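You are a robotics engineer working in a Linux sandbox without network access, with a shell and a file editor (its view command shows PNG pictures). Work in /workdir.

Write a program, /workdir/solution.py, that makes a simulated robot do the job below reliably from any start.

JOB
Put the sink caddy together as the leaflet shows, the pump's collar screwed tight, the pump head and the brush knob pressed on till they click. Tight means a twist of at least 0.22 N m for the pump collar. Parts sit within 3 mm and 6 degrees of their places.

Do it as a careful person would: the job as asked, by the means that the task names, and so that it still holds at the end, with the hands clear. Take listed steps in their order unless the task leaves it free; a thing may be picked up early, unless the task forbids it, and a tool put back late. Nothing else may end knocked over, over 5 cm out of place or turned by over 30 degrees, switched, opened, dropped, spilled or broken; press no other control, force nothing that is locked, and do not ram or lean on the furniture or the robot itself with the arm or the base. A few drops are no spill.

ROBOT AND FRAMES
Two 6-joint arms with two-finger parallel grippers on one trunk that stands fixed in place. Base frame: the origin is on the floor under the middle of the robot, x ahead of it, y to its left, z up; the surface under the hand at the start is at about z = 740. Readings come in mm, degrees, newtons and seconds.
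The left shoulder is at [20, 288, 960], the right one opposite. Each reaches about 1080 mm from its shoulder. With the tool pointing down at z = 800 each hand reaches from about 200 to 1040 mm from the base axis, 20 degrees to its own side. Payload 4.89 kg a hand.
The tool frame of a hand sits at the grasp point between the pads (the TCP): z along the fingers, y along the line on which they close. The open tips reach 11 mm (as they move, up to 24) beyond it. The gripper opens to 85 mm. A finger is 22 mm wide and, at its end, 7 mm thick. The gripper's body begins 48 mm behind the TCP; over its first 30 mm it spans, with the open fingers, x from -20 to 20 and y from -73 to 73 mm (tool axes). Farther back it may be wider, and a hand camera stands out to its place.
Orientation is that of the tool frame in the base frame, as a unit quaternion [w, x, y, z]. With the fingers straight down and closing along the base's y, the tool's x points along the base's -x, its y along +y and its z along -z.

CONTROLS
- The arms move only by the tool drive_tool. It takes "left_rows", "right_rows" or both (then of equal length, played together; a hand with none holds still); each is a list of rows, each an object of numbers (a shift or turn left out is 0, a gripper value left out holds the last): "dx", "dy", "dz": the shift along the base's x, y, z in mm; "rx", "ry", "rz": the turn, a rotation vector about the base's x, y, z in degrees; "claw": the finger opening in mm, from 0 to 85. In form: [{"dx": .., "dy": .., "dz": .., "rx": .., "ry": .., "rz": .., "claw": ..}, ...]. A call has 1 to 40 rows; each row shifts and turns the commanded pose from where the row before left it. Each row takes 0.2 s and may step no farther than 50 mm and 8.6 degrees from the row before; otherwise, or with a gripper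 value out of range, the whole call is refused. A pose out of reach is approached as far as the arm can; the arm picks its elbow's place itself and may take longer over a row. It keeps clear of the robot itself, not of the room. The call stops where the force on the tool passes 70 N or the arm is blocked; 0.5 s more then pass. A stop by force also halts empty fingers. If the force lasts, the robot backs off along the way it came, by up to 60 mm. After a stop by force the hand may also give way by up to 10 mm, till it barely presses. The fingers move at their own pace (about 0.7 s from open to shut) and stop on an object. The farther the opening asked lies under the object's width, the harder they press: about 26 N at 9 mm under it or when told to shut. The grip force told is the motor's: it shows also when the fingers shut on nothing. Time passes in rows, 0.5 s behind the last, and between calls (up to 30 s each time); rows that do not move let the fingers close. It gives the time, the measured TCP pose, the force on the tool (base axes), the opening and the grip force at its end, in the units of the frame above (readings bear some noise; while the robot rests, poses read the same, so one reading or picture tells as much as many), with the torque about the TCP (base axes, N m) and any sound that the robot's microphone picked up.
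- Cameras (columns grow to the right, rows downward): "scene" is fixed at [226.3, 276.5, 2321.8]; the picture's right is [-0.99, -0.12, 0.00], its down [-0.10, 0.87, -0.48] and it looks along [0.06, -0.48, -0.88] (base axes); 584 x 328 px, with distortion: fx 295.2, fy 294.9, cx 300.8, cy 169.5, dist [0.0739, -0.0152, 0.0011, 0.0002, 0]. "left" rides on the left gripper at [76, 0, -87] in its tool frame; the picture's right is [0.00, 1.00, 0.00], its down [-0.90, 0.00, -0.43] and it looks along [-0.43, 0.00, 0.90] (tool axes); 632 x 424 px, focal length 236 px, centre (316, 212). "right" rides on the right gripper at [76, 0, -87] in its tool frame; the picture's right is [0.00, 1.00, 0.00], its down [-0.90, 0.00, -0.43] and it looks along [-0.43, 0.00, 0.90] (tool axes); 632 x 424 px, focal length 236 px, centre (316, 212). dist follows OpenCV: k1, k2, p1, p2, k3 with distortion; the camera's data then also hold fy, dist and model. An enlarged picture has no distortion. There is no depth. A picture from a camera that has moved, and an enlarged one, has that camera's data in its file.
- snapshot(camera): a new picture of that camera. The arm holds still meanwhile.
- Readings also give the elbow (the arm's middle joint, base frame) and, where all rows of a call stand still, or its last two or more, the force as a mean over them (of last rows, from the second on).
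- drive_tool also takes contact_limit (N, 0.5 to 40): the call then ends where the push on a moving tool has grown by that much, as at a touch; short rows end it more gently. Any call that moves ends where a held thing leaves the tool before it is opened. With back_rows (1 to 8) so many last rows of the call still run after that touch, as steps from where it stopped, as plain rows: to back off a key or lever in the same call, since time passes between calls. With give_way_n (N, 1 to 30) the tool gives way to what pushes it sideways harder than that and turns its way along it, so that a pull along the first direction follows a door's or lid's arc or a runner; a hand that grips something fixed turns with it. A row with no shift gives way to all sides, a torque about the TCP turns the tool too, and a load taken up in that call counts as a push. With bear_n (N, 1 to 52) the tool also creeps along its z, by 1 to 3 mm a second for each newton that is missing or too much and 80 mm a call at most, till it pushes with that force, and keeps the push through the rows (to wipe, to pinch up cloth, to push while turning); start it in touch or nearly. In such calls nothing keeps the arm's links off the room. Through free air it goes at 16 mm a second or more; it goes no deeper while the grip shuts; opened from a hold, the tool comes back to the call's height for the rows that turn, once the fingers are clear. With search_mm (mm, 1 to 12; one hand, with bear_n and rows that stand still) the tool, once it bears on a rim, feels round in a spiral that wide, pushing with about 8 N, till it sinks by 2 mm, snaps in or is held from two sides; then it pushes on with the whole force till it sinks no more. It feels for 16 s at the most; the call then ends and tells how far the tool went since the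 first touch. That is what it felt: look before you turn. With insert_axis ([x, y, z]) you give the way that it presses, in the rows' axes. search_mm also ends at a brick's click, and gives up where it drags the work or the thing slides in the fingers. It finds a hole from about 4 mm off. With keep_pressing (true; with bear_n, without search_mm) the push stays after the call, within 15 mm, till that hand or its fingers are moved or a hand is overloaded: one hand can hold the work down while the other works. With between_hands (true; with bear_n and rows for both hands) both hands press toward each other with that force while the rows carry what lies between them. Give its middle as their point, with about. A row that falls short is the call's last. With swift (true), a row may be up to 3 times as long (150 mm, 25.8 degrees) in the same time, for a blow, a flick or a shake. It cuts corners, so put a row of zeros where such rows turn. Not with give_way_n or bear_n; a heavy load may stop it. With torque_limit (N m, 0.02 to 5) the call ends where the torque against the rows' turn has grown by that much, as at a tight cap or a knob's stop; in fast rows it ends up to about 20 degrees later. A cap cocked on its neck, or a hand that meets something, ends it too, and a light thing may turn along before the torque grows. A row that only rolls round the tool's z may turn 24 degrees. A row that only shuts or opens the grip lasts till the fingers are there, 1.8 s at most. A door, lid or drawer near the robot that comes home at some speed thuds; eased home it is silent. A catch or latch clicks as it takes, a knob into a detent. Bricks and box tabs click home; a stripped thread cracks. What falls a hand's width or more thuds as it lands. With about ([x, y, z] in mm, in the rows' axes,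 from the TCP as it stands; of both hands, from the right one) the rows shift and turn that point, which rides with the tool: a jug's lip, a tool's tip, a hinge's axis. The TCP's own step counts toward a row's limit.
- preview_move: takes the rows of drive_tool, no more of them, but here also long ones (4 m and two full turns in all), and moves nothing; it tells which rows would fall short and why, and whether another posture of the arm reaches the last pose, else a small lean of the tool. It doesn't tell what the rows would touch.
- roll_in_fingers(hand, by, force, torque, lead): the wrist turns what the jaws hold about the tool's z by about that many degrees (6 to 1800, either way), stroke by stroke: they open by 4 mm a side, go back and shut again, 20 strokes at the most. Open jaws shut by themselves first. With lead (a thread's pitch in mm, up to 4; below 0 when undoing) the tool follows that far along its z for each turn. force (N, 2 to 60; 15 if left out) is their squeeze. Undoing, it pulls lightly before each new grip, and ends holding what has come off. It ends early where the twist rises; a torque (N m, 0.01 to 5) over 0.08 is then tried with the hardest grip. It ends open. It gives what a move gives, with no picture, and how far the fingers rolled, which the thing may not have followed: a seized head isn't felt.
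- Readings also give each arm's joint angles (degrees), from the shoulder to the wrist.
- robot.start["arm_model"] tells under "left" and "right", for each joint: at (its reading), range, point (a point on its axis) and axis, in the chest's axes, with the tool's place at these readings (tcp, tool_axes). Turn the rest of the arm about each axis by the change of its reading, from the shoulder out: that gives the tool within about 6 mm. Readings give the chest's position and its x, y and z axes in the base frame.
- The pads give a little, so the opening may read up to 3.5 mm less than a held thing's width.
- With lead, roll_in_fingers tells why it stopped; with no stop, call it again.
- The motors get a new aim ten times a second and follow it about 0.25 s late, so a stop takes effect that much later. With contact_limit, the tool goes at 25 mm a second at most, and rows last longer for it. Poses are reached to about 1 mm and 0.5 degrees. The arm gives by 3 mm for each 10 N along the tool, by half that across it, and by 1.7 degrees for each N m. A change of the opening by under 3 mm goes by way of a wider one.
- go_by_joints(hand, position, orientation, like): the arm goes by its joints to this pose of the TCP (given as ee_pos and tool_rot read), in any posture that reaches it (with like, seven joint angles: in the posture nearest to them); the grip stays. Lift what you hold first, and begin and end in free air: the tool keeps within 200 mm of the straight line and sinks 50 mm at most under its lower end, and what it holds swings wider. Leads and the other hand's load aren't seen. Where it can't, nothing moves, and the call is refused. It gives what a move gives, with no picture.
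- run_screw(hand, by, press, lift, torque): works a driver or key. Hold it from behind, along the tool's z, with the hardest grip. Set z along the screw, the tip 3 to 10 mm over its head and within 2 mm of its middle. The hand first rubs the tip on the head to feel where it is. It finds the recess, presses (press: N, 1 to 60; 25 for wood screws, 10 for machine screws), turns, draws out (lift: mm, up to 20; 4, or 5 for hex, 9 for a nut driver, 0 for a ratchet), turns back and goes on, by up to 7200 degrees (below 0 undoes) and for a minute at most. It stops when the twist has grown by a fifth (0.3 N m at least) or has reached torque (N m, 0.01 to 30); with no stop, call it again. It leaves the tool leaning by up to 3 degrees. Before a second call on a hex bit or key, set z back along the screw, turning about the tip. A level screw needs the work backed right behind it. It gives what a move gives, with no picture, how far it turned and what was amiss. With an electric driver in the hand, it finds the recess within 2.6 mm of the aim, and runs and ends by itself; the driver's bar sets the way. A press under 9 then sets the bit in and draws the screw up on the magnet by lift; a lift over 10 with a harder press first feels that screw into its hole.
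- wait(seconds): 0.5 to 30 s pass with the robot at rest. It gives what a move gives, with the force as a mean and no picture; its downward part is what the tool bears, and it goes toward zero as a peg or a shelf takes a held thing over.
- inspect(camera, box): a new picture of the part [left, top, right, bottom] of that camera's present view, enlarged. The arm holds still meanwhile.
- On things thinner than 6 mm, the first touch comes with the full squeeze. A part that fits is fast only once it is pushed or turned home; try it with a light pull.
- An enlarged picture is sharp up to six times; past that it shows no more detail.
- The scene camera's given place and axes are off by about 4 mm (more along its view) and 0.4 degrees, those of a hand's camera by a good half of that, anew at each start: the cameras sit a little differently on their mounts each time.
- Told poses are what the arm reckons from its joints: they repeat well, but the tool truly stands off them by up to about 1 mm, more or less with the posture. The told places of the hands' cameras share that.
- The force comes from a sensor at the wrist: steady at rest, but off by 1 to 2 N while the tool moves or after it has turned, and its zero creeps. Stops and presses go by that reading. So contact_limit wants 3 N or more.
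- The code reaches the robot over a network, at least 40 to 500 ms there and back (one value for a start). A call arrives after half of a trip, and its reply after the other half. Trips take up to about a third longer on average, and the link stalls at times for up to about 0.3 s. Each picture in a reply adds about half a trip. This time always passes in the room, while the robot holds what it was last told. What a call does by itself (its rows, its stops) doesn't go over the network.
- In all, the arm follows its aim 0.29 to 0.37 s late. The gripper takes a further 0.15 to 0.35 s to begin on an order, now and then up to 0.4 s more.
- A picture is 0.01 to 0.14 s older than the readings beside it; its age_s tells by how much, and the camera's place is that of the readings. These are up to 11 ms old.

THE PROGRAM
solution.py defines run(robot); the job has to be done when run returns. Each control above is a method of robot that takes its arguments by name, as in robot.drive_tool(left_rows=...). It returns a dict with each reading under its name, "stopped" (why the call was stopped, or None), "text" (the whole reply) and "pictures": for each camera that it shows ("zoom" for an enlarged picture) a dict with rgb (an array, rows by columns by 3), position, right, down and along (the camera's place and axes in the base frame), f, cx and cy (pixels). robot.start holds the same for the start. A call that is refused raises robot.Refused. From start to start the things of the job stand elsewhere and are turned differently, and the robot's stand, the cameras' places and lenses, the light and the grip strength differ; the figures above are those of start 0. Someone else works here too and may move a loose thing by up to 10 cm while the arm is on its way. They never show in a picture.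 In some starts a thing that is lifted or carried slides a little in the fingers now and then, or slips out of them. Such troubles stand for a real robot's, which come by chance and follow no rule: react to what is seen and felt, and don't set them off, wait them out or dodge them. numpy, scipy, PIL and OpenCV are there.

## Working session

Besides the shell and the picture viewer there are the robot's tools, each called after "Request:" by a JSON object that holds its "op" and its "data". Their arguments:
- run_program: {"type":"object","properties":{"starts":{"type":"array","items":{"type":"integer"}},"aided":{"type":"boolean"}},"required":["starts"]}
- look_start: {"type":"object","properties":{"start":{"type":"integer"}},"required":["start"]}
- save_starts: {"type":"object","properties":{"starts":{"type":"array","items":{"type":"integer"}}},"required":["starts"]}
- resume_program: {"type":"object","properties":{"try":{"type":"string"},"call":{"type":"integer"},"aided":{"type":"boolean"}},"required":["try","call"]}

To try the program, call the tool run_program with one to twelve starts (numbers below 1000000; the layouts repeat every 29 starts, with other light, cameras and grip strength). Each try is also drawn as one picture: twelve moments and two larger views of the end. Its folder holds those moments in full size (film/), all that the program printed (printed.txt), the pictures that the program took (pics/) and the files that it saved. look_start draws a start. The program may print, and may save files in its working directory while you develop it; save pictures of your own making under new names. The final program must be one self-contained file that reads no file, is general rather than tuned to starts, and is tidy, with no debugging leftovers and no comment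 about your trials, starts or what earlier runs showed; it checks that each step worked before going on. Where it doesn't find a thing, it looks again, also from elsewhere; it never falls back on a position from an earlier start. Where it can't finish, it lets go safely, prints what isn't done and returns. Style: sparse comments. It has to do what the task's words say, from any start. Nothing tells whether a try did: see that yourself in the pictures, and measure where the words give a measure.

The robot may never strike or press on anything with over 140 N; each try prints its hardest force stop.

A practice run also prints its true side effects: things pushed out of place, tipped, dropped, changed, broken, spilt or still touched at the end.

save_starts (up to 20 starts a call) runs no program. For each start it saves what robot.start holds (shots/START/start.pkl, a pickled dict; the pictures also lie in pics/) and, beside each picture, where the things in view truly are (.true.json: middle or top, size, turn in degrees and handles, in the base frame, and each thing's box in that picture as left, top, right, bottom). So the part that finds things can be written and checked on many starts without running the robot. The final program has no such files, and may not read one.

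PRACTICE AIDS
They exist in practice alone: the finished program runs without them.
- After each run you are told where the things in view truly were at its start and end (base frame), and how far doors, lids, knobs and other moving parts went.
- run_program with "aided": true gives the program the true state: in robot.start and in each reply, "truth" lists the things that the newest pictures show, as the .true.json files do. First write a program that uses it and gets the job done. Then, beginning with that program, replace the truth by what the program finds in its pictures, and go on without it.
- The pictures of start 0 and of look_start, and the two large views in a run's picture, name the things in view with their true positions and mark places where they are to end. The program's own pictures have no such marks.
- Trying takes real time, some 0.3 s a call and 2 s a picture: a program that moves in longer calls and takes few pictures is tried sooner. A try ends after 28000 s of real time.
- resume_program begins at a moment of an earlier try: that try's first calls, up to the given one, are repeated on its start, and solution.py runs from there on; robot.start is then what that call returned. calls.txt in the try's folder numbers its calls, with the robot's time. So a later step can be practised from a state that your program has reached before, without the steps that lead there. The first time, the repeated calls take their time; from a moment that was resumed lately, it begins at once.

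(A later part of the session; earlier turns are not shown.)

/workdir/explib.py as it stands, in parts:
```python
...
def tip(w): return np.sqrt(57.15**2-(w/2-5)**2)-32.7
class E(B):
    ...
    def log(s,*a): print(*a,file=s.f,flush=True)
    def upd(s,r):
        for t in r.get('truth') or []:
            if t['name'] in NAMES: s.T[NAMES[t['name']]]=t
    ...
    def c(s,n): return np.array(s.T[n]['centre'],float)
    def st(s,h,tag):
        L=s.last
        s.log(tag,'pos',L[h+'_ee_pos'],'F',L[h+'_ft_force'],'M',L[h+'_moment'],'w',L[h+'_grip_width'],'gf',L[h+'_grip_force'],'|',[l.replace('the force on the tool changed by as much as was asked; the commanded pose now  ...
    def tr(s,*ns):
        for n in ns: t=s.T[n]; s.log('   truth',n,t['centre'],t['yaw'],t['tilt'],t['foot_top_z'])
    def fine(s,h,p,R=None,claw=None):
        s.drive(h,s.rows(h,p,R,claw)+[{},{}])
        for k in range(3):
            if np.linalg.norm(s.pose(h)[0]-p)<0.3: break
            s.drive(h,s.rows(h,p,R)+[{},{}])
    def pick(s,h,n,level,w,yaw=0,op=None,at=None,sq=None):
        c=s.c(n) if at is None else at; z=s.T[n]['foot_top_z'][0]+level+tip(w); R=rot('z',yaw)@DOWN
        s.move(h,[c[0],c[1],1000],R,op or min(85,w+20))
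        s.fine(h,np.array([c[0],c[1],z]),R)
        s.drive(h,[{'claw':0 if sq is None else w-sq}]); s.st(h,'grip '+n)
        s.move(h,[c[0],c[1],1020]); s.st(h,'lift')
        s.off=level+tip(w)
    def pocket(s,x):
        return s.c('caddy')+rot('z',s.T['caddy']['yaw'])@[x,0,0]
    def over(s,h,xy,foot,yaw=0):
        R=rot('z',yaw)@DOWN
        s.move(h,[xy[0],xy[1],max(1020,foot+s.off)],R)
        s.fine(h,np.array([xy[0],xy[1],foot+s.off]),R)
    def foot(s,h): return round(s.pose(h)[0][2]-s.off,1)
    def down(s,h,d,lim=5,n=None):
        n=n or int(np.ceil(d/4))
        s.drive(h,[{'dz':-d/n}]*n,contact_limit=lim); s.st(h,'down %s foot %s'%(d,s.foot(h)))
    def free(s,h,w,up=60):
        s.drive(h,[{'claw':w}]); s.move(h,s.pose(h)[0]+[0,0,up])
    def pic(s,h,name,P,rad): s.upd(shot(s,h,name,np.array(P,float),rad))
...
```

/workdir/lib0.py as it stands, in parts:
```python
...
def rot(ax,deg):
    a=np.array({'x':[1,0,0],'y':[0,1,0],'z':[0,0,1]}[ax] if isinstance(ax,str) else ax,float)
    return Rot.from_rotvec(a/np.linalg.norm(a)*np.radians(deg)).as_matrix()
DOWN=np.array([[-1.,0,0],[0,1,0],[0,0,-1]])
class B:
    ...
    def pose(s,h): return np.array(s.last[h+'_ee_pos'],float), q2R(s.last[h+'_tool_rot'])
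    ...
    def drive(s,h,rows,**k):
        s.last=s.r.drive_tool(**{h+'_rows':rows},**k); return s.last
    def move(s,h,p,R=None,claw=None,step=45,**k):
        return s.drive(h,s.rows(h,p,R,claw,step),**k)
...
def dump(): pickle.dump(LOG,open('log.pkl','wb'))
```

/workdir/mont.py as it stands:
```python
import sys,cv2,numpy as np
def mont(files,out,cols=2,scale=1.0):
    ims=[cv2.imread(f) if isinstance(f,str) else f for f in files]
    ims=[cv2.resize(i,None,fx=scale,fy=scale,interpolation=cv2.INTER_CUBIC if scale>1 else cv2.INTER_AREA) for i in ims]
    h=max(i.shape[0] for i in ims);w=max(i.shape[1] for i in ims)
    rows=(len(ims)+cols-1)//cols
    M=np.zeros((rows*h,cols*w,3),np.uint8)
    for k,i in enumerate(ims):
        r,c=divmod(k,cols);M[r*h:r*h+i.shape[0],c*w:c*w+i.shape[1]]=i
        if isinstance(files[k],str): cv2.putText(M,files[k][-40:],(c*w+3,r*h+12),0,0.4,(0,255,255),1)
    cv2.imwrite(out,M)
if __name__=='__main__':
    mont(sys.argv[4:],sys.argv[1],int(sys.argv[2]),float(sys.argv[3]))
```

Request:
{"op": "resume_program", "data": {"try": "015_start34", "call": 104, "aided": true}}

```text
start 34: the program ran to its end; ended at 185 s after 7 calls; force stops 0; side effects: sc collar is still touched; picture: runs/016_start34/film.png
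truly, at the start (base frame, mm): sink caddy middle [828.0, -124.0, 756.0], turned -26.0 degrees; drain grid middle [634.0, -312.0, 756.0], turned -70.0 degrees; sponge fin middle [743.0, 101.0, 799.0], turned -126.0 degrees; brush cup middle [901.0, -290.0, 758.0], turned 85.0 degrees; brush head middle [648.0, -175.0, 769.0], turned -91.0 degrees; soap bottle middle [636.0, 277.0, 794.0], turned 92.0 degrees; neck seal middle [715.0, 277.0, 744.0], turned 121.0 degrees; pump barrel middle [799.0, 61.0, 814.0], turned -126.0 degrees; pump spring middle [705.0, 216.0, 757.0], turned -70.0 degrees; pump piston middle [737.0, 218.0, 765.0], turned 121.0 degrees; brush knob middle [755.0, -256.0, 763.0], turned -57.0 degrees; pump collar middle [733.0, 401.0, 754.0], turned -30.0 degrees; pump head middle [662.0, 4.0, 751.0], turned 98.0 degrees; parts rack middle [789.0, 99.0, 770.0], turned -126.0 degrees
truly, at the end (base frame, mm): sink caddy middle [828.0, -124.0, 756.0], turned -26.0 degrees; drain grid middle [634.0, -312.0, 756.0], turned -70.0 degrees; sponge fin middle [743.0, 101.0, 799.0], turned -126.0 degrees; brush cup middle [901.0, -290.0, 758.0], turned 85.0 degrees; brush head middle [648.0, -175.0, 769.0], turned -91.0 degrees; soap bottle middle [752.0, -88.0, 806.0], turned 64.0 degrees; neck seal middle [750.0, -89.0, 864.0], turned 121.0 degrees; pump barrel middle [751.0, -88.0, 820.0], turned -107.0 degrees; pump spring middle [750.0, -89.0, 840.0], turned -89.0 degrees; pump piston middle [749.0, -88.0, 882.0], turned 120.0 degrees; brush knob middle [755.0, -256.0, 763.0], turned -57.0 degrees; pump collar middle [750.0, -88.0, 868.0], turned 3.0 degrees; pump head middle [662.0, 4.0, 751.0], turned 98.0 degrees; parts rack middle [789.0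, 99.0, 770.0], turned -126.0 degrees; leaflet middle [1074.0, -36.0, 873.0], turned -91.0 degrees
```

```bash
cd /workdir; d=$(ls -d runs/* | tail -1); cut -c1-420 $d/log.txt; python3 mont.py view/a.png 4 0.5 $d/[0-9]*.png; tail -n +104 $d/calls.txt | tr '\n' ';'
```

```text
search foot 854.0 pos [751.4, -88.3, 884.8] F [3.4, 0.8, 4.6] M [0.0, -0.27, -0.05] w 36.3 gf 27.0 | ['the left tool went since the first touch: [-1.8, -0.4, 0.4]']
   truth collar [751.0, -89.0, 869.0] 91.0 1 [854.0, 884.0]
   truth bottle [752.0, -88.0, 805.0] 65.0 1 [751.0, 860.0]
   truth caddy [828.0, -124.0, 756.0] -26.0 0 [740.0, 772.0]
   truth piston [751.0, -89.0, 881.0] 121.0 1 [856.0, 907.0]
down 30 foot 854.1 pos [751.1, -88.2, 884.9] F [1.9, 0.3, 1.5] M [0.06, -0.18, -0.03] w 36.3 gf 27.0 | ["stopped in row 2 (left hand): 's line, as far along as the tool got"]
   truth collar [751.0, -89.0, 869.0] 90.0 1 [854.0, 884.0]
   truth bottle [752.0, -88.0, 806.0] 65.0 1 [751.0, 860.0]
   truth caddy [828.0, -124.0, 756.0] -26.0 0 [740.0, 772.0]
   truth piston [750.0, -89.0, 881.0] 121.0 1 [856.0, 907.0]
turn foot 853.3 pos [750.5, -88.2, 884.1] F [-5.6, -1.2, 4.7] M [0.16, -0.84, 0.1] w 36.3 gf 26.2 | ['stopped in row 7 (left hand): the torque grew by the amount asked; the commanded pose is now the measured one']
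   truth collar [750.0, -88.0, 868.0] 3.0 1 [853.0, 883.0]
   truth bottle [752.0, -88.0, 806.0] 64.0 1 [751.0, 860.0]
   truth caddy [828.0, -124.0, 756.0] -26.0 0 [740.0, 772.0]
104 161.9 s inspect;105 162.0 s snapshot;106 180.5 s drive_tool;107 180.5 s inspect;108 181.6 s drive_tool;109 181.7 s inspect;110 184.5 s drive_tool;111 184.5 s inspect;
```

View /workdir/view/a.png

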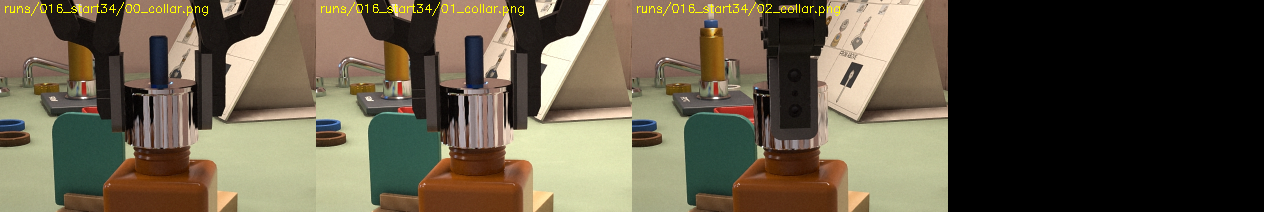

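```bash
cd /workdir; cat > e3.py <<'E'
def run(robot):
    e=E(robot); L,R='left','right'
    b=np.array([752.8,-88.2,0]); top=871; e.off=8+tip(37)
    e.down(L,30,5); e.pic(R,'collar',[*b[:2],top],30); e.tr('collar','bottle','caddy','piston')
    for k in range(8):
        e.last=robot.roll_in_fingers(hand=L,by=180,lead=3,torque=0.3); e.st(L,'roll foot %s'%e.foot(L)); e.log(e.last['time_s'],e.last['left_joint angles']); e.pic(R,'collar',[*b[:2],top],30); e.tr('collar','bottle','caddy')
        if e.last['stopped']: break
    dump()
E
cat lib0.py explib.py e3.py > solution.py
```

```text
(no output)
```

Request:
{"op": "resume_program", "data": {"try": "015_start34", "call": 104, "aided": true}}

```text
start 34: the program ran to its end; ended at 314 s after 17 calls; force stops 0; side effects: none; picture: runs/017_start34/film.png
truly, at the start (base frame, mm): sink caddy middle [828.0, -124.0, 756.0], turned -26.0 degrees; drain grid middle [634.0, -312.0, 756.0], turned -70.0 degrees; sponge fin middle [743.0, 101.0, 799.0], turned -126.0 degrees; brush cup middle [901.0, -290.0, 758.0], turned 85.0 degrees; brush head middle [648.0, -175.0, 769.0], turned -91.0 degrees; soap bottle middle [636.0, 277.0, 794.0], turned 92.0 degrees; neck seal middle [715.0, 277.0, 744.0], turned 121.0 degrees; pump barrel middle [799.0, 61.0, 814.0], turned -126.0 degrees; pump spring middle [705.0, 216.0, 757.0], turned -70.0 degrees; pump piston middle [737.0, 218.0, 765.0], turned 121.0 degrees; brush knob middle [755.0, -256.0, 763.0], turned -57.0 degrees; pump collar middle [733.0, 401.0, 754.0], turned -30.0 degrees; pump head middle [662.0, 4.0, 751.0], turned 98.0 degrees; parts rack middle [789.0, 99.0, 770.0], turned -126.0 degrees
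truly, at the end (base frame, mm): sink caddy middle [828.0, -124.0, 756.0], turned -26.0 degrees; drain grid middle [634.0, -312.0, 756.0], turned -70.0 degrees; sponge fin middle [743.0, 101.0, 799.0], turned -126.0 degrees; brush cup middle [901.0, -290.0, 758.0], turned 85.0 degrees; brush head middle [648.0, -175.0, 769.0], turned -91.0 degrees; soap bottle middle [754.0, -88.0, 805.0], turned 66.0 degrees; pump piston middle [753.0, -88.0, 881.0], turned 120.0 degrees; brush knob middle [755.0, -256.0, 763.0], turned -57.0 degrees; pump collar middle [754.0, -88.0, 859.0], turned 80.0 degrees; pump head middle [662.0, 4.0, 751.0], turned 98.0 degrees; parts rack middle [789.0, 99.0, 770.0], turned -126.0 degrees; leaflet middle [1074.0, -36.0, 873.0], turned -91.0 degrees
```

```bash
cd /workdir; d=$(ls -d runs/* | tail -1); cut -c1-520 $d/log.txt; python3 mont.py view/a.png 4 0.5 $d/[0-9]*.png; tail -n +104 $d/calls.txt | tr '\n' ';'
```

```text
down 30 foot 853.7 pos [753.2, -88.0, 884.5] F [0.3, 0.6, 0.7] M [-0.04, 0.03, 0.01] w 36.3 gf 26.8 | ["stopped in row 6 (left hand): 's line, as far along as the tool got"]
   truth collar [753.0, -88.0, 868.0] 89.0 0 [854.0, 883.0]
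   truth bottle [753.0, -88.0, 805.0] 64.0 0 [751.0, 859.0]
   truth caddy [828.0, -124.0, 756.0] -26.0 0 [740.0, 772.0]
   truth piston [752.0, -88.0, 881.0] 120.0 0 [856.0, 906.0]
roll foot 852.2 pos [753.6, -88.8, 883.0] F [-12.6, -2.7, 7.6] M [0.26, -1.5, 0.25] w 54.9 gf 0.0 | ['fingers rolled: 180.0', 'strokes: 2']
172.5 [27.3, 58.4, 0.0, 40.1, 98.6, 90.1, -77.5]
   truth collar [753.0, -88.0, 867.0] -91.0 0 [852.0, 881.0]
   truth bottle [753.0, -88.0, 805.0] 63.0 0 [751.0, 859.0]
   truth caddy [828.0, -124.0, 756.0] -26.0 0 [740.0, 772.0]
roll foot 851.4 pos [753.4, -88.6, 882.2] F [-14.7, -2.6, 8.5] M [0.22, -1.77, 0.27] w 54.9 gf 0.1 | ['fingers rolled: 180.0', 'strokes: 2']
189.7 [27.4, 58.5, 0.0, 39.9, 98.2, 90.3, -137.4]
   truth collar [753.0, -88.0, 865.0] 90.0 0 [851.0, 880.0]
   truth bottle [753.0, -88.0, 805.0] 63.0 0 [751.0, 859.0]
   truth caddy [828.0, -124.0, 756.0] -26.0 0 [740.0, 772.0]
roll foot 850.1 pos [753.9, -87.8, 880.9] F [-15.1, -2.9, 8.2] M [0.24, -1.83, 0.26] w 54.9 gf 0.1 | ['fingers rolled: 180.0', 'strokes: 3']
215.0 [27.4, 58.6, 0.0, 39.9, 98.3, 90.4, -137.3]
   truth collar [753.0, -88.0, 864.0] -90.0 0 [849.0, 878.0]
   truth bottle [753.0, -88.0, 805.0] 62.0 0 [751.0, 859.0]
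   truth caddy [828.0, -124.0, 756.0] -26.0 0 [740.0, 772.0]
roll foot 849.7 pos [752.5, -88.8, 880.5] F [-15.0, -2.9, 7.7] M [0.25, -1.81, 0.26] w 54.9 gf 0.2 | ['fingers rolled: 180.0', 'strokes: 3']
240.7 [27.5, 58.4, 0.0, 40.4, 98.8, 90.5, -136.8]
   truth collar [753.0, -88.0, 862.0] 91.0 0 [848.0, 877.0]
   truth bottle [753.0, -88.0, 805.0] 63.0 0 [751.0, 859.0]
   truth caddy [828.0, -124.0, 756.0] -26.0 0 [740.0, 772.0]
roll foot 848.8 pos [752.8, -88.1, 879.6] F [-14.9, -3.7, 8.5] M [0.36, -1.79, 0.26] w 54.9 gf 0.1 | ['fingers rolled: 180.0', 'strokes: 3']
266.3 [27.5, 58.6, 0.0, 40.2, 98.6, 90.8, -136.6]
   truth collar [753.0, -88.0, 861.0] -88.0 0 [846.0, 875.0]
   truth bottle [753.0, -88.0, 805.0] 62.0 0 [751.0, 859.0]
   truth caddy [828.0, -124.0, 756.0] -26.0 0 [740.0, 772.0]
roll foot 848.3 pos [752.3, -88.2, 879.1] F [-14.4, -3.3, 8.8] M [0.3, -1.73, 0.26] w 54.9 gf 0.1 | ['fingers rolled: 180.0', 'strokes: 3']
292.2 [27.5, 58.5, 0.0, 40.5, 98.8, 90.7, -136.4]
   truth collar [753.0, -88.0, 859.0] 92.0 0 [845.0, 874.0]
   truth bottle [753.0, -88.0, 805.0] 63.0 0 [751.0, 859.0]
   truth caddy [828.0, -124.0, 756.0] -26.0 0 [740.0, 772.0]
roll foot 848.4 pos [752.4, -87.7, 879.2] F [-10.7, -1.9, 5.2] M [0.16, -1.29, 0.19] w 54.9 gf 0.0 | ['fingers rolled: 14.0', 'strokes: 2', 'stopped: the twist at the wrist rose to the torque asked for']
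314.1 [27.5, 58.5, 0.0, 40.4, 98.7, 90.7, -37.1]
   truth collar [754.0, -88.0, 859.0] 80.0 0 [845.0, 874.0]
   truth bottle [754.0, -88.0, 805.0] 66.0 0 [751.0, 859.0]
   truth caddy [828.0, -124.0, 756.0] -26.0 0 [740.0, 772.0]
104 161.9 s inspect;105 161.9 s snapshot;106 163.8 s drive_tool;107 163.9 s inspect;108 172.5 s roll_in_fingers;109 172.6 s inspect;110 189.7 s roll_in_fingers;111 189.8 s inspect;112 215.0 s roll_in_fingers;113 215.1 s inspect;114 240.7 s roll_in_fingers;115 240.7 s inspect;116 266.3 s roll_in_fingers;117 266.3 s inspect;118 292.2 s roll_in_fingers;119 292.2 s inspect;120 314.1 s roll_in_fingers;121 314.1 s inspect;
```

View /workdir/view/a.png

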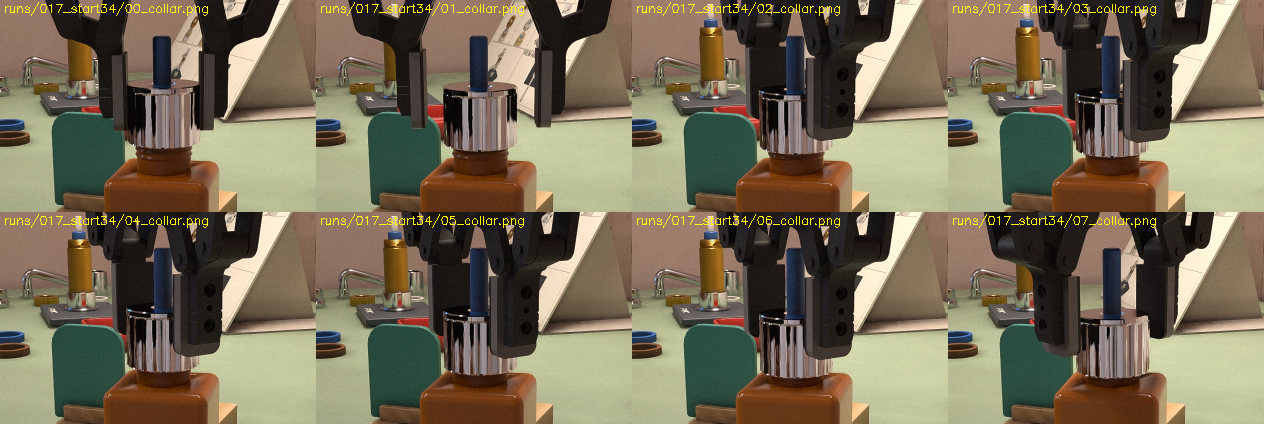

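```bash
cd /workdir; cat > e3.py <<'E'
def run(robot):
    e=E(robot); L,R='left','right'
    b=np.array([752.8,-88.2,0]); top=871; e.off=8+tip(37)
    for k in range(6):
        e.last=robot.wait(seconds=2); e.st(L,'wait %s'%e.last['time_s'])
    e.move(L,e.pose(L)[0]+[0.8,0,-3])
    e.drive(L,[{'claw':0}]);e.drive(L,[{}]*3); e.st(L,'shut')
    for k in range(14):
        e.drive(L,[{'rz':-1}]*3+[{}]*3); e.st(L,'turn'); e.upd(robot.snapshot(camera=R)); e.log('     ',[(n,e.T[n]['yaw'],e.T[n]['centre']) for n in('collar','bottle','caddy')],e.last['left_joint angles'][-1])
    e.drive(L,[{'claw':55}]);e.drive(L,[{}]*3); e.st(L,'open')
    dump()
E
cat lib0.py explib.py e3.py > solution.py
```

```text
(no output)
```

Request:
{"op": "resume_program", "data": {"try": "017_start34", "call": 121, "aided": true}}

```text
start 34: the program ran to its end; ended at 364 s after 40 calls; force stops 0; side effects: none; picture: runs/018_start34/film.png
truly, at the start (base frame, mm): sink caddy middle [828.0, -124.0, 756.0], turned -26.0 degrees; drain grid middle [634.0, -312.0, 756.0], turned -70.0 degrees; sponge fin middle [743.0, 101.0, 799.0], turned -126.0 degrees; brush cup middle [901.0, -290.0, 758.0], turned 85.0 degrees; brush head middle [648.0, -175.0, 769.0], turned -91.0 degrees; soap bottle middle [636.0, 277.0, 794.0], turned 92.0 degrees; neck seal middle [715.0, 277.0, 744.0], turned 121.0 degrees; pump barrel middle [799.0, 61.0, 814.0], turned -126.0 degrees; pump spring middle [705.0, 216.0, 757.0], turned -70.0 degrees; pump piston middle [737.0, 218.0, 765.0], turned 121.0 degrees; brush knob middle [755.0, -256.0, 763.0], turned -57.0 degrees; pump collar middle [733.0, 401.0, 754.0], turned -30.0 degrees; pump head middle [662.0, 4.0, 751.0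], turned 98.0 degrees; parts rack middle [789.0, 99.0, 770.0], turned -126.0 degrees
truly, at the end (base frame, mm): sink caddy middle [826.0, -128.0, 756.0], turned -30.0 degrees; drain grid middle [634.0, -312.0, 756.0], turned -70.0 degrees; sponge fin middle [743.0, 101.0, 799.0], turned -126.0 degrees; brush cup middle [901.0, -290.0, 758.0], turned 85.0 degrees; brush head middle [648.0, -175.0, 769.0], turned -91.0 degrees; soap bottle middle [754.0, -87.0, 805.0], turned 58.0 degrees; pump piston middle [754.0, -87.0, 881.0], turned 107.0 degrees; brush knob middle [755.0, -256.0, 763.0], turned -57.0 degrees; pump collar middle [754.0, -87.0, 859.0], turned 64.0 degrees; pump head middle [662.0, 4.0, 751.0], turned 98.0 degrees; parts rack middle [789.0, 99.0, 770.0], turned -126.0 degrees; leaflet middle [1074.0, -36.0, 873.0], turned -91.0 degrees
```

```bash
cd /workdir; d=$(ls -d runs/* | tail -1); cut -c1-520 $d/log.txt
```

```text
wait 316.8 pos [752.5, -88.0, 879.1] F [-10.7, -1.7, 5.3] M [0.14, -1.3, 0.2] w 54.9 gf 0.0 | []
wait 319.3 pos [752.5, -88.0, 879.1] F [-10.1, -2.0, 5.2] M [0.18, -1.23, 0.2] w 54.9 gf 0.0 | []
wait 321.9 pos [752.5, -88.0, 879.1] F [-10.5, -1.8, 5.7] M [0.15, -1.28, 0.19] w 54.9 gf 0.0 | []
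wait 324.4 pos [752.5, -88.0, 879.1] F [-10.3, -1.8, 5.9] M [0.14, -1.23, 0.19] w 54.9 gf 0.1 | []
wait 327.0 pos [752.5, -88.0, 879.1] F [-10.6, -1.4, 5.6] M [0.09, -1.3, 0.19] w 54.9 gf 0.1 | []
wait 329.5 pos [752.5, -88.0, 879.0] F [-10.7, -1.7, 5.7] M [0.13, -1.29, 0.19] w 54.9 gf 0.2 | []
shut pos [753.4, -87.9, 876.1] F [-10.5, -1.6, 5.6] M [0.11, -1.26, 0.18] w 36.3 gf 26.8 | []
turn pos [753.4, -87.9, 876.1] F [-10.7, -1.8, 5.5] M [0.15, -1.28, 0.19] w 36.3 gf 26.6 | []
      [('collar', 77.0, [753.0, -88.0, 859.0]), ('bottle', 63.0, [753.0, -88.0, 805.0]), ('caddy', -26.0, [828.0, -124.0, 756.0])] -40.3
turn pos [753.4, -87.9, 876.1] F [-11.4, -2.3, 6.5] M [0.14, -1.36, 0.55] w 36.3 gf 26.5 | []
      [('collar', 75.0, [753.0, -88.0, 859.0]), ('bottle', 62.0, [753.0, -88.0, 805.0]), ('caddy', -26.0, [828.0, -124.0, 756.0])] -42.5
turn pos [753.4, -87.8, 876.1] F [-10.5, -2.4, 6.0] M [0.21, -1.22, 0.65] w 36.3 gf 26.0 | []
      [('collar', 74.0, [753.0, -88.0, 859.0]), ('bottle', 62.0, [753.0, -88.0, 805.0]), ('caddy', -26.0, [828.0, -124.0, 756.0])] -45.4
turn pos [753.6, -87.7, 876.1] F [-10.9, -1.6, 6.4] M [0.17, -1.31, 0.69] w 36.3 gf 27.0 | []
      [('collar', 72.0, [753.0, -88.0, 859.0]), ('bottle', 62.0, [754.0, -87.0, 805.0]), ('caddy', -26.0, [828.0, -124.0, 756.0])] -48.5
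turn pos [753.7, -87.4, 876.1] F [-11.5, -1.0, 6.9] M [0.17, -1.45, 0.66] w 36.3 gf 26.6 | []
      [('collar', 70.0, [754.0, -87.0, 860.0]), ('bottle', 61.0, [754.0, -87.0, 805.0]), ('caddy', -27.0, [828.0, -125.0, 756.0])] -51.4
turn pos [753.6, -87.7, 876.2] F [-10.7, -2.7, 7.4] M [0.22, -1.41, 0.67] w 36.3 gf 26.3 | []
      [('collar', 68.0, [754.0, -87.0, 860.0]), ('bottle', 59.0, [754.0, -87.0, 805.0]), ('caddy', -29.0, [827.0, -127.0, 756.0])] -54.2
turn pos [753.5, -87.4, 876.2] F [-10.4, -1.3, 6.5] M [0.2, -1.61, 0.67] w 36.9 gf 27.0 | []
      [('collar', 66.0, [753.0, -87.0, 860.0]), ('bottle', 58.0, [754.0, -87.0, 805.0]), ('caddy', -30.0, [826.0, -128.0, 756.0])] -57.3
turn pos [753.7, -87.8, 876.3] F [-11.8, -2.4, 6.9] M [0.2, -1.43, 0.61] w 36.9 gf 26.6 | []
      [('collar', 66.0, [754.0, -87.0, 860.0]), ('bottle', 58.0, [754.0, -87.0, 805.0]), ('caddy', -30.0, [826.0, -128.0, 756.0])] -60.3
turn pos [753.8, -87.6, 876.2] F [-11.4, -2.2, 6.8] M [0.21, -1.4, 0.58] w 36.9 gf 26.5 | []
      [('collar', 66.0, [754.0, -87.0, 860.0]), ('bottle', 58.0, [754.0, -87.0, 805.0]), ('caddy', -30.0, [826.0, -128.0, 756.0])] -63.6
turn pos [753.7, -87.5, 876.2] F [-12.2, -2.6, 7.2] M [0.25, -1.52, 0.56] w 36.9 gf 26.4 | []
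      [('collar', 66.0, [754.0, -87.0, 860.0]), ('bottle', 58.0, [754.0, -87.0, 805.0]), ('caddy', -30.0, [826.0, -128.0, 756.0])] -66.5
turn pos [753.5, -87.8, 876.3] F [-12.4, -1.2, 7.2] M [0.19, -1.63, 0.5] w 36.9 gf 27.0 | []
      [('collar', 66.0, [754.0, -88.0, 860.0]), ('bottle', 59.0, [754.0, -87.0, 805.0]), ('caddy', -30.0, [826.0, -128.0, 756.0])] -69.7
turn pos [753.6, -87.8, 876.2] F [-12.2, -2.4, 7.1] M [0.23, -1.46, 0.45] w 36.3 gf 26.6 | []
      [('collar', 66.0, [754.0, -87.0, 860.0]), ('bottle', 59.0, [754.0, -87.0, 805.0]), ('caddy', -30.0, [826.0, -128.0, 756.0])] -72.5
turn pos [753.8, -87.6, 876.2] F [-12.5, -2.4, 7.9] M [0.23, -1.55, 0.7] w 36.3 gf 26.4 | []
      [('collar', 65.0, [754.0, -87.0, 860.0]), ('bottle', 58.0, [754.0, -87.0, 805.0]), ('caddy', -30.0, [826.0, -128.0, 756.0])] -75.3
turn pos [753.7, -87.5, 876.2] F [-12.7, -2.4, 7.6] M [0.21, -1.55, 0.75] w 36.3 gf 26.3 | []
      [('collar', 64.0, [754.0, -87.0, 860.0]), ('bottle', 58.0, [754.0, -87.0, 805.0]), ('caddy', -30.0, [826.0, -128.0, 756.0])] -78.4
open pos [753.7, -87.5, 876.2] F [-13.0, -2.8, 7.0] M [0.28, -1.57, 0.24] w 55.5 gf 0.0 | []
```

```bash
cd /workdir; cat > e3.py <<'E'
def run(robot):
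    e=E(robot); L,R='left','right'
    cy=-26; top=906
    def pk_(h,n,at,*a,**k):
        e.move(h,[*at,1000],DOWN,85); e.upd(robot.snapshot(camera=h)); e.pick(h,n,*a,**k)
        assert e.last[h+'_grip_width']>3,n
    e.free(L,60,100); e.pic(R,'x',[753,-88,top],30); b=e.c('piston')
    pk_(L,'head',(620,0),3,26,yaw=98-90)
    e.pic(L,'head',e.pose(L)[0]-[0,0,15],35)
    e.over(L,b,top+3,cy-90); e.down(L,20,4); e.pic(R,'head',[*b[:2],top],35); e.tr('head','piston')
    for k in range(14):
        e.drive(L,[{'dz':-1},{'dz':-.5},{},{}]); e.st(L,'press %s'%e.foot(L)); e.upd(robot.snapshot(camera=R)); e.tr('head','piston')
        if e.last['left_ft_force'][2]>35: break
    e.pic(R,'head',[*b[:2],top],35)
    e.free(L,50); e.pic(R,'head',[*b[:2],top],35); e.tr('head','piston','collar')
    dump()
E
cat lib0.py explib.py e3.py > solution.py
```

```text
(no output)
```

Request:
{"op": "resume_program", "data": {"try": "017_start34", "call": 121, "aided": true}}

```text
start 34: the program ran to its end; ended at 366 s after 52 calls; force stops 0; side effects: none; picture: runs/019_start34/film.png
truly, at the start (base frame, mm): sink caddy middle [828.0, -124.0, 756.0], turned -26.0 degrees; drain grid middle [634.0, -312.0, 756.0], turned -70.0 degrees; sponge fin middle [743.0, 101.0, 799.0], turned -126.0 degrees; brush cup middle [901.0, -290.0, 758.0], turned 85.0 degrees; brush head middle [648.0, -175.0, 769.0], turned -91.0 degrees; soap bottle middle [636.0, 277.0, 794.0], turned 92.0 degrees; neck seal middle [715.0, 277.0, 744.0], turned 121.0 degrees; pump barrel middle [799.0, 61.0, 814.0], turned -126.0 degrees; pump spring middle [705.0, 216.0, 757.0], turned -70.0 degrees; pump piston middle [737.0, 218.0, 765.0], turned 121.0 degrees; brush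 knob middle [755.0, -256.0, 763.0], turned -57.0 degrees; pump collar middle [733.0, 401.0, 754.0], turned -30.0 degrees; pump head middle [662.0, 4.0, 751.0], turned 98.0 degrees; parts rack middle [789.0, 99.0, 770.0], turned -126.0 degrees
truly, at the end (base frame, mm): sink caddy middle [828.0, -124.0, 756.0], turned -26.0 degrees; drain grid middle [634.0, -312.0, 756.0], turned -70.0 degrees; sponge fin middle [743.0, 101.0, 799.0], turned -126.0 degrees; brush cup middle [901.0, -290.0, 758.0], turned 85.0 degrees; brush head middle [648.0, -175.0, 769.0], turned -91.0 degrees; soap bottle middle [754.0, -88.0, 805.0], turned 65.0 degrees; pump piston middle [754.0, -88.0, 881.0], turned 119.0 degrees; brush knob middle [755.0, -256.0, 763.0], turned -57.0 degrees; pump collar middle [754.0, -88.0, 859.0], turned 79.0 degrees; pump head middle [741.0, 0.0, 751.0], turned -172.0 degrees; parts rack middle [789.0, 99.0, 770.0], turned -126.0 degrees; leaflet middle [1074.0, -36.0, 873.0], turned -91.0 degrees
```

```bash
cd /workdir; d=$(ls -d runs/* | tail -1); cut -c1-220 $d/log.txt; python3 mont.py view/a.png 3 0.6 $d/[0-9]*.png; tail -n 1 $d/calls.txt
```

```text
grip head pos [662.4, 4.5, 767.4] F [-5.3, -0.8, 4.1] M [0.08, -0.64, 0.09] w 24.8 gf 26.2 | []
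lift pos [661.3, 4.5, 1019.8] F [-5.0, -0.8, 2.5] M [0.07, -0.58, 0.08] w 24.8 gf 27.0 | []
down 20 foot 906.3 pos [753.1, -87.2, 933.2] F [-0.9, 0.1, 2.2] M [0.0, -0.14, -0.02] w 24.8 gf 27.0 | ["stopped in row 3 (left hand): 's line, as far along as the tool got"]
   truth head [753.0, -87.0, 916.0] -26.0 0 [905.0, 927.0]
   truth piston [753.0, -88.0, 880.0] 120.0 0 [855.0, 906.0]
press 905.9 pos [753.1, -87.2, 932.8] F [-0.4, 0.0, 4.6] M [0.03, -0.09, -0.01] w 24.8 gf 26.9 | []
   truth head [753.0, -87.0, 916.0] -26.0 0 [905.0, 927.0]
   truth piston [754.0, -88.0, 880.0] 120.0 1 [855.0, 905.0]
press 905.7 pos [753.1, -87.4, 932.6] F [-0.7, 0.6, 5.9] M [-0.03, -0.12, 0.0] w 24.8 gf 27.2 | []
   truth head [753.0, -87.0, 916.0] -26.0 0 [905.0, 927.0]
   truth piston [754.0, -88.0, 880.0] 120.0 1 [855.0, 905.0]
press 905.6 pos [753.4, -87.4, 932.5] F [-0.4, 0.7, 8.1] M [-0.02, -0.09, -0.01] w 24.8 gf 27.1 | []
   truth head [754.0, -87.0, 916.0] -26.0 0 [905.0, 927.0]
   truth piston [754.0, -88.0, 880.0] 120.0 2 [855.0, 905.0]
press 904.4 pos [753.3, -87.5, 931.3] F [-0.1, 1.3, 7.8] M [-0.06, -0.05, 0.0] w 24.8 gf 26.8 | []
   truth head [754.0, -86.0, 916.0] -26.0 6 [902.0, 930.0]
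   truth piston [754.0, -88.0, 880.0] 120.0 1 [855.0, 905.0]
press 901.5 pos [753.5, -87.2, 928.4] F [-0.8, 1.3, 6.6] M [-0.04, -0.17, -0.01] w 24.8 gf 26.9 | []
   truth head [755.0, -84.0, 916.0] -26.0 22 [895.0, 936.0]
   truth piston [753.0, -89.0, 880.0] 120.0 1 [855.0, 905.0]
press 896.4 pos [753.0, -87.9, 923.3] F [0.1, 0.0, 0.5] M [0.0, 0.01, -0.01] w 24.5 gf 26.6 | []
   truth head [755.0, -84.0, 911.0] -26.0 29 [889.0, 934.0]
   truth piston [753.0, -90.0, 881.0] 120.0 5 [856.0, 907.0]
press 895.5 pos [753.2, -87.8, 922.4] F [0.2, 0.1, 0.2] M [0.01, 0.03, -0.01] w 24.5 gf 27.0 | []
   truth head [755.0, -84.0, 910.0] -26.0 29 [888.0, 933.0]
   truth piston [753.0, -91.0, 881.0] 120.0 5 [856.0, 907.0]
press 893.8 pos [753.4, -88.0, 920.7] F [-0.1, -0.1, 0.5] M [0.03, -0.03, -0.02] w 24.5 gf 26.9 | []
   truth head [755.0, -84.0, 909.0] -26.0 29 [886.0, 931.0]
   truth piston [753.0, -91.0, 881.0] 120.0 5 [856.0, 907.0]
press 892.3 pos [753.2, -87.7, 919.2] F [0.0, 0.4, 0.5] M [-0.04, 0.0, 0.0] w 24.5 gf 26.6 | []
   truth head [755.0, -84.0, 907.0] -26.0 29 [884.0, 929.0]
   truth piston [753.0, -91.0, 881.0] 120.0 5 [856.0, 907.0]
press 891.2 pos [753.1, -87.9, 918.1] F [-0.2, 0.6, 0.0] M [-0.07, -0.04, -0.01] w 24.5 gf 27.2 | []
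   truth head [755.0, -84.0, 906.0] -26.0 29 [883.0, 928.0]
   truth piston [753.0, -91.0, 881.0] 120.0 5 [856.0, 907.0]
press 889.5 pos [753.3, -87.8, 916.4] F [-0.6, -0.2, 0.4] M [0.05, -0.09, 0.0] w 24.5 gf 27.0 | []
   truth head [755.0, -83.0, 904.0] -26.0 29 [882.0, 927.0]
   truth piston [753.0, -91.0, 881.0] 120.0 5 [856.0, 907.0]
press 887.8 pos [753.2, -87.7, 914.7] F [-0.3, -0.1, 1.1] M [0.04, -0.08, 0.0] w 24.5 gf 27.1 | []
   truth head [755.0, -83.0, 902.0] -26.0 29 [880.0, 925.0]
   truth piston [753.0, -91.0, 881.0] 120.0 5 [856.0, 907.0]
press 886.7 pos [753.1, -87.9, 913.6] F [-0.7, 0.4, 0.7] M [-0.04, -0.11, 0.0] w 24.5 gf 26.8 | []
   truth head [755.0, -83.0, 901.0] -26.0 29 [879.0, 924.0]
   truth piston [753.0, -91.0, 881.0] 120.0 5 [856.0, 907.0]
press 885.4 pos [753.1, -87.5, 912.3] F [-0.1, 0.7, 1.2] M [-0.07, -0.03, 0.0] w 24.5 gf 26.9 | []
   truth head [755.0, -83.0, 900.0] -26.0 29 [878.0, 922.0]
   truth piston [753.0, -91.0, 881.0] 120.0 5 [855.0, 907.0]
   truth head [741.0, 0.0, 751.0] -172.0 0 [740.0, 762.0]
   truth piston [754.0, -88.0, 881.0] 119.0 0 [856.0, 906.0]
   truth collar [754.0, -88.0, 859.0] 79.0 0 [845.0, 874.0]
173 365.6 s inspect
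```

View /workdir/view/a.png

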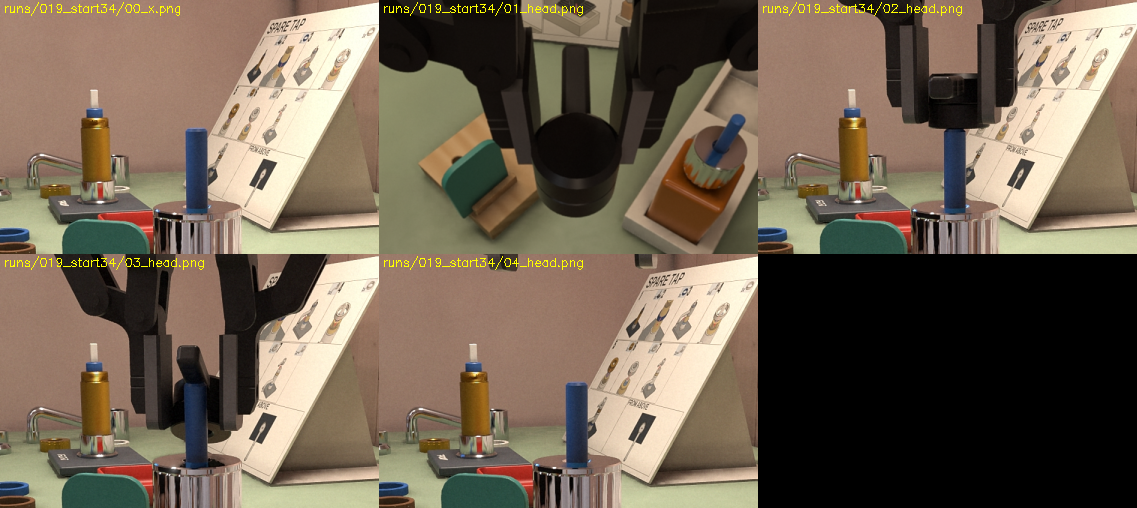

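```bash
cd /workdir; cat > e3.py <<'E'
def run(robot):
    e=E(robot); L,R='left','right'
    cy=-26; top=906
    def pk_(h,n,at,*a,**k):
        e.move(h,[*at,1000],DOWN,85); e.upd(robot.snapshot(camera=h))
        if n=='head': k['at']=e.c(n)+rot('z',98)@[0,13.5,0]
        e.pick(h,n,*a,**k)
        assert e.last[h+'_grip_width']>3,n
    def press(h,o,ns):
      for k in range(16):
        e.drive(h,[{'dz':-1},{'dz':-1},{},{}]); e.upd(robot.snapshot(camera=o)); e.log('press',e.foot(h),e.last[h+'_ft_force'],'click' in e.last['text'],[e.T[n]['foot_top_z'] for n in ns])
        if e.last[h+'_ft_force'][2]>35: break
    e.free(L,60,100); e.pic(R,'x',[753,-88,top],30); b=e.c('piston')
    pk_(L,'head',(620,0),3,26,yaw=98-90)
    e.pic(L,'head',e.pose(L)[0]-[0,0,15],35)
    e.over(L,b,top+3,cy-90); e.down(L,20,4); e.pic(R,'head',[*b[:2],top],35); e.tr('head','piston')
    press(L,R,('head','piston'))
    e.pic(R,'head',[*b[:2],top],35)
    e.free(L,50); e.pic(R,'head',[*b[:2],top],35); e.tr('head','piston','collar')
    e.move(L,[700,0,1050]); e.move(L,[640,120,960],rot('z',-55)@rot('y',-40)@DOWN); e.move(R,[700,-300,1020],DOWN)
    p=e.pocket(-12)
    pk_(R,'cup',(850,-290),18,56,yaw=-26)
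    e.over(R,p,776,cy+180); e.down(R,40); e.pic(L,'cup',p,60); e.free(R,70,80); e.pic(R,'cup',p,60); e.tr('cup')
    dump()
E
cat lib0.py explib.py e3.py > solution.py
```

```text
(no output)
```

Request:
{"op": "resume_program", "data": {"try": "017_start34", "call": 121, "aided": true}}

```text
start 34: the program ran to its end; ended at 404 s after 79 calls; force stops 0; side effects: none; picture: runs/020_start34/film.png
truly, at the start (base frame, mm): sink caddy middle [828.0, -124.0, 756.0], turned -26.0 degrees; drain grid middle [634.0, -312.0, 756.0], turned -70.0 degrees; sponge fin middle [743.0, 101.0, 799.0], turned -126.0 degrees; brush cup middle [901.0, -290.0, 758.0], turned 85.0 degrees; brush head middle [648.0, -175.0, 769.0], turned -91.0 degrees; soap bottle middle [636.0, 277.0, 794.0], turned 92.0 degrees; neck seal middle [715.0, 277.0, 744.0], turned 121.0 degrees; pump barrel middle [799.0, 61.0, 814.0], turned -126.0 degrees; pump spring middle [705.0, 216.0, 757.0], turned -70.0 degrees; pump piston middle [737.0, 218.0, 765.0], turned 121.0 degrees; brush knob middle [755.0, -256.0, 763.0], turned -57.0 degrees; pump collar middle [733.0, 401.0, 754.0], turned -30.0 degrees; pump head middle [662.0, 4.0, 751.0], turned 98.0 degrees; parts rack middle [789.0, 99.0, 770.0], turned -126.0 degrees
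truly, at the end (base frame, mm): sink caddy middle [828.0, -124.0, 756.0], turned -26.0 degrees; drain grid middle [634.0, -312.0, 756.0], turned -70.0 degrees; sponge fin middle [743.0, 101.0, 799.0], turned -126.0 degrees; brush cup middle [836.0, -159.0, 790.0], turned -57.0 degrees; brush head middle [648.0, -175.0, 769.0], turned -91.0 degrees; soap bottle middle [754.0, -88.0, 805.0], turned 66.0 degrees; pump piston middle [753.0, -89.0, 881.0], turned 117.0 degrees; brush knob middle [755.0, -256.0, 763.0], turned -57.0 degrees; pump collar middle [754.0, -88.0, 859.0], turned 80.0 degrees; pump head middle [745.0, -100.0, 906.0], turned -37.0 degrees; parts rack middle [789.0, 99.0, 770.0], turned -126.0 degrees; leaflet middle [1074.0, -36.0, 873.0], turned -91.0 degrees; cracked seal middle [700.0, 470.0, 745.0], turned -90.0 degrees
```

```bash
cd /workdir; d=$(ls -d runs/* | tail -1); cut -c1-220 $d/log.txt; python3 mont.py view/a.png 4 0.6 $d/[0-9]*.png; tail -n 1 $d/calls.txt
```

```text
grip head pos [649.3, 2.7, 767.4] F [-5.1, -1.0, 2.1] M [0.09, -0.63, 0.08] w 26.0 gf 26.5 | []
lift pos [648.3, 1.8, 1019.8] F [-5.6, -0.2, 2.1] M [-0.03, -0.7, 0.07] w 26.0 gf 26.7 | []
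down 20 foot 901.9 pos [752.8, -88.3, 928.8] F [0.6, -0.4, -0.6] M [0.07, 0.06, 0.02] w 25.7 gf 26.8 | ["stopped in row 5 (left hand): 's line, as far along as the tool got"]
   truth head [746.0, -99.0, 913.0] -33.0 1 [901.0, 924.0]
   truth piston [753.0, -88.0, 881.0] 120.0 0 [856.0, 906.0]
press 900.8 [0.2, 0.3, 1.8] False [[900.0, 923.0], [855.0, 905.0]]
press 900.5 [0.3, 0.3, 5.9] False [[900.0, 923.0], [855.0, 905.0]]
press 900.2 [0.0, 0.8, 7.2] False [[899.0, 922.0], [855.0, 905.0]]
press 899.4 [-0.3, 0.6, 8.6] False [[899.0, 921.0], [855.0, 905.0]]
press 895.8 [0.6, 0.2, 7.1] False [[895.0, 918.0], [855.0, 905.0]]
press 894.9 [0.7, 0.0, 8.8] False [[894.0, 917.0], [855.0, 905.0]]
press 894.5 [0.3, -0.6, 12.7] False [[894.0, 917.0], [855.0, 905.0]]
press 894.5 [0.6, -0.2, 13.8] False [[894.0, 917.0], [855.0, 905.0]]
press 894.3 [0.7, 0.3, 17.4] False [[893.0, 917.0], [855.0, 905.0]]
press 894.1 [0.1, -0.2, 20.7] False [[893.0, 916.0], [855.0, 905.0]]
press 893.9 [0.3, -0.4, 24.4] False [[893.0, 916.0], [855.0, 905.0]]
press 891.4 [0.5, 0.3, 23.5] False [[893.0, 916.0], [855.0, 905.0]]
press 891.3 [-0.2, 1.1, 25.7] False [[893.0, 916.0], [855.0, 905.0]]
press 885.7 [0.4, 0.3, 19.7] False [[894.0, 916.0], [855.0, 905.0]]
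press 885.7 [0.0, 1.1, 22.4] False [[894.0, 916.0], [855.0, 905.0]]
press 885.6 [0.2, -0.1, 26.1] False [[893.0, 916.0], [855.0, 905.0]]
   truth head [745.0, -100.0, 906.0] -37.0 2 [894.0, 918.0]
   truth piston [754.0, -89.0, 881.0] 117.0 1 [856.0, 906.0]
   truth collar [754.0, -88.0, 859.0] 80.0 0 [845.0, 874.0]
grip cup pos [900.8, -290.6, 778.3] F [0.1, -0.2, 1.4] M [0.07, 0.04, 0.01] w 56.1 gf 26.6 | []
lift pos [900.5, -289.8, 1019.1] F [-0.6, -1.0, -2.3] M [0.16, -0.06, 0.01] w 56.1 gf 26.7 | []
down 40 foot 928.5 pos [836.1, -159.6, 966.1] F [-0.1, 0.4, 0.0] M [-0.06, -0.03, 0.0] w 56.1 gf 27.1 | []
   truth cup [836.0, -159.0, 790.0] -57.0 0 [772.0, 808.0]
200 404.4 s inspect
```

View /workdir/view/a.png

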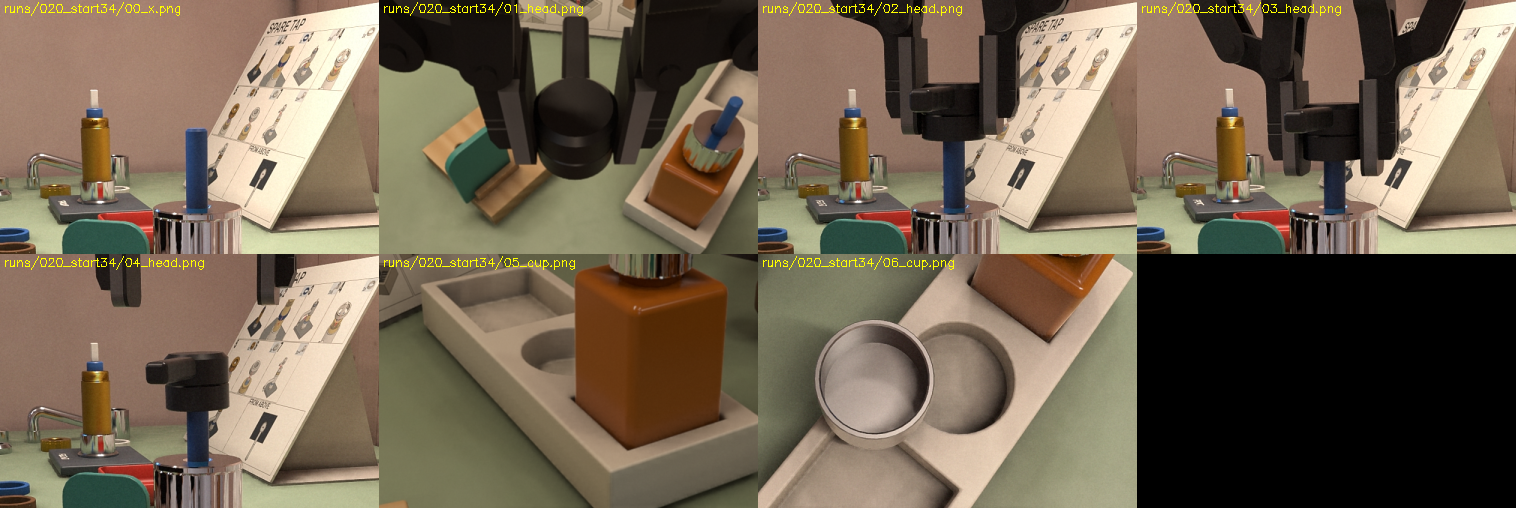

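```bash
cd /workdir; d=runs/020_start34; grep inspect $d/calls.txt | tail -6 | tr '\n' ';'
cat > e3.py <<'E'
def run(robot):
    e=E(robot); L,R='left','right'
    cy=-26; top=906; b=np.array([753.3,-88.3,0]); e.off=tip(0)
    e.drive(L,[{'claw':0}]); e.fine(L,b+[0,0,922+e.off]); e.down(L,12)
    for k in range(18):
        e.drive(L,[{'dz':-1.5},{'dz':-1.5},{},{}]); e.upd(robot.snapshot(camera=R)); e.log('press',e.foot(L),e.last[L+'_ft_force'],[l for l in e.last['text'].split('\n') if 'heard' in l],[(e.T[n]['foot_top_z'],e.T[n]['yaw']) for n in ('head','piston')])
        if e.last[L+'_ft_force'][2]>55: break
    e.pic(R,'head',[*b[:2],top],35)
    e.move(L,e.pose(L)[0]+[0,0,60]); e.pic(R,'head',[*b[:2],top],35); e.tr('head','piston','collar')
    dump()
E
cat lib0.py explib.py e3.py > solution.py
```

```text
135 331.3 s inspect;142 342.1 s inspect;175 367.6 s inspect;178 371.2 s inspect;197 401.9 s inspect;200 404.4 s inspect;
```

Request:
{"op": "resume_program", "data": {"try": "020_start34", "call": 178, "aided": true}}

```text
start 34: the program ran to its end; ended at 400 s after 34 calls; force stops 0; side effects: none; picture: runs/021_start34/film.png
truly, at the start (base frame, mm): sink caddy middle [828.0, -124.0, 756.0], turned -26.0 degrees; drain grid middle [634.0, -312.0, 756.0], turned -70.0 degrees; sponge fin middle [743.0, 101.0, 799.0], turned -126.0 degrees; brush cup middle [901.0, -290.0, 758.0], turned 85.0 degrees; brush head middle [648.0, -175.0, 769.0], turned -91.0 degrees; soap bottle middle [636.0, 277.0, 794.0], turned 92.0 degrees; neck seal middle [715.0, 277.0, 744.0], turned 121.0 degrees; pump barrel middle [799.0, 61.0, 814.0], turned -126.0 degrees; pump spring middle [705.0, 216.0, 757.0], turned -70.0 degrees; pump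 piston middle [737.0, 218.0, 765.0], turned 121.0 degrees; brush knob middle [755.0, -256.0, 763.0], turned -57.0 degrees; pump collar middle [733.0, 401.0, 754.0], turned -30.0 degrees; pump head middle [662.0, 4.0, 751.0], turned 98.0 degrees; parts rack middle [789.0, 99.0, 770.0], turned -126.0 degrees
truly, at the end (base frame, mm): sink caddy middle [828.0, -124.0, 756.0], turned -26.0 degrees; drain grid middle [634.0, -312.0, 756.0], turned -70.0 degrees; sponge fin middle [743.0, 101.0, 799.0], turned -126.0 degrees; brush cup middle [901.0, -290.0, 758.0], turned 85.0 degrees; brush head middle [648.0, -175.0, 769.0], turned -91.0 degrees; soap bottle middle [754.0, -88.0, 805.0], turned 65.0 degrees; pump piston middle [753.0, -88.0, 881.0], turned 118.0 degrees; brush knob middle [755.0, -256.0, 763.0], turned -57.0 degrees; pump collar middle [754.0, -88.0, 859.0], turned 79.0 degrees; pump head middle [747.0, -100.0, 906.0], turned -29.0 degrees; parts rack middle [789.0, 99.0, 770.0], turned -126.0 degrees; leaflet middle [1074.0, -36.0, 873.0], turned -91.0 degrees
```

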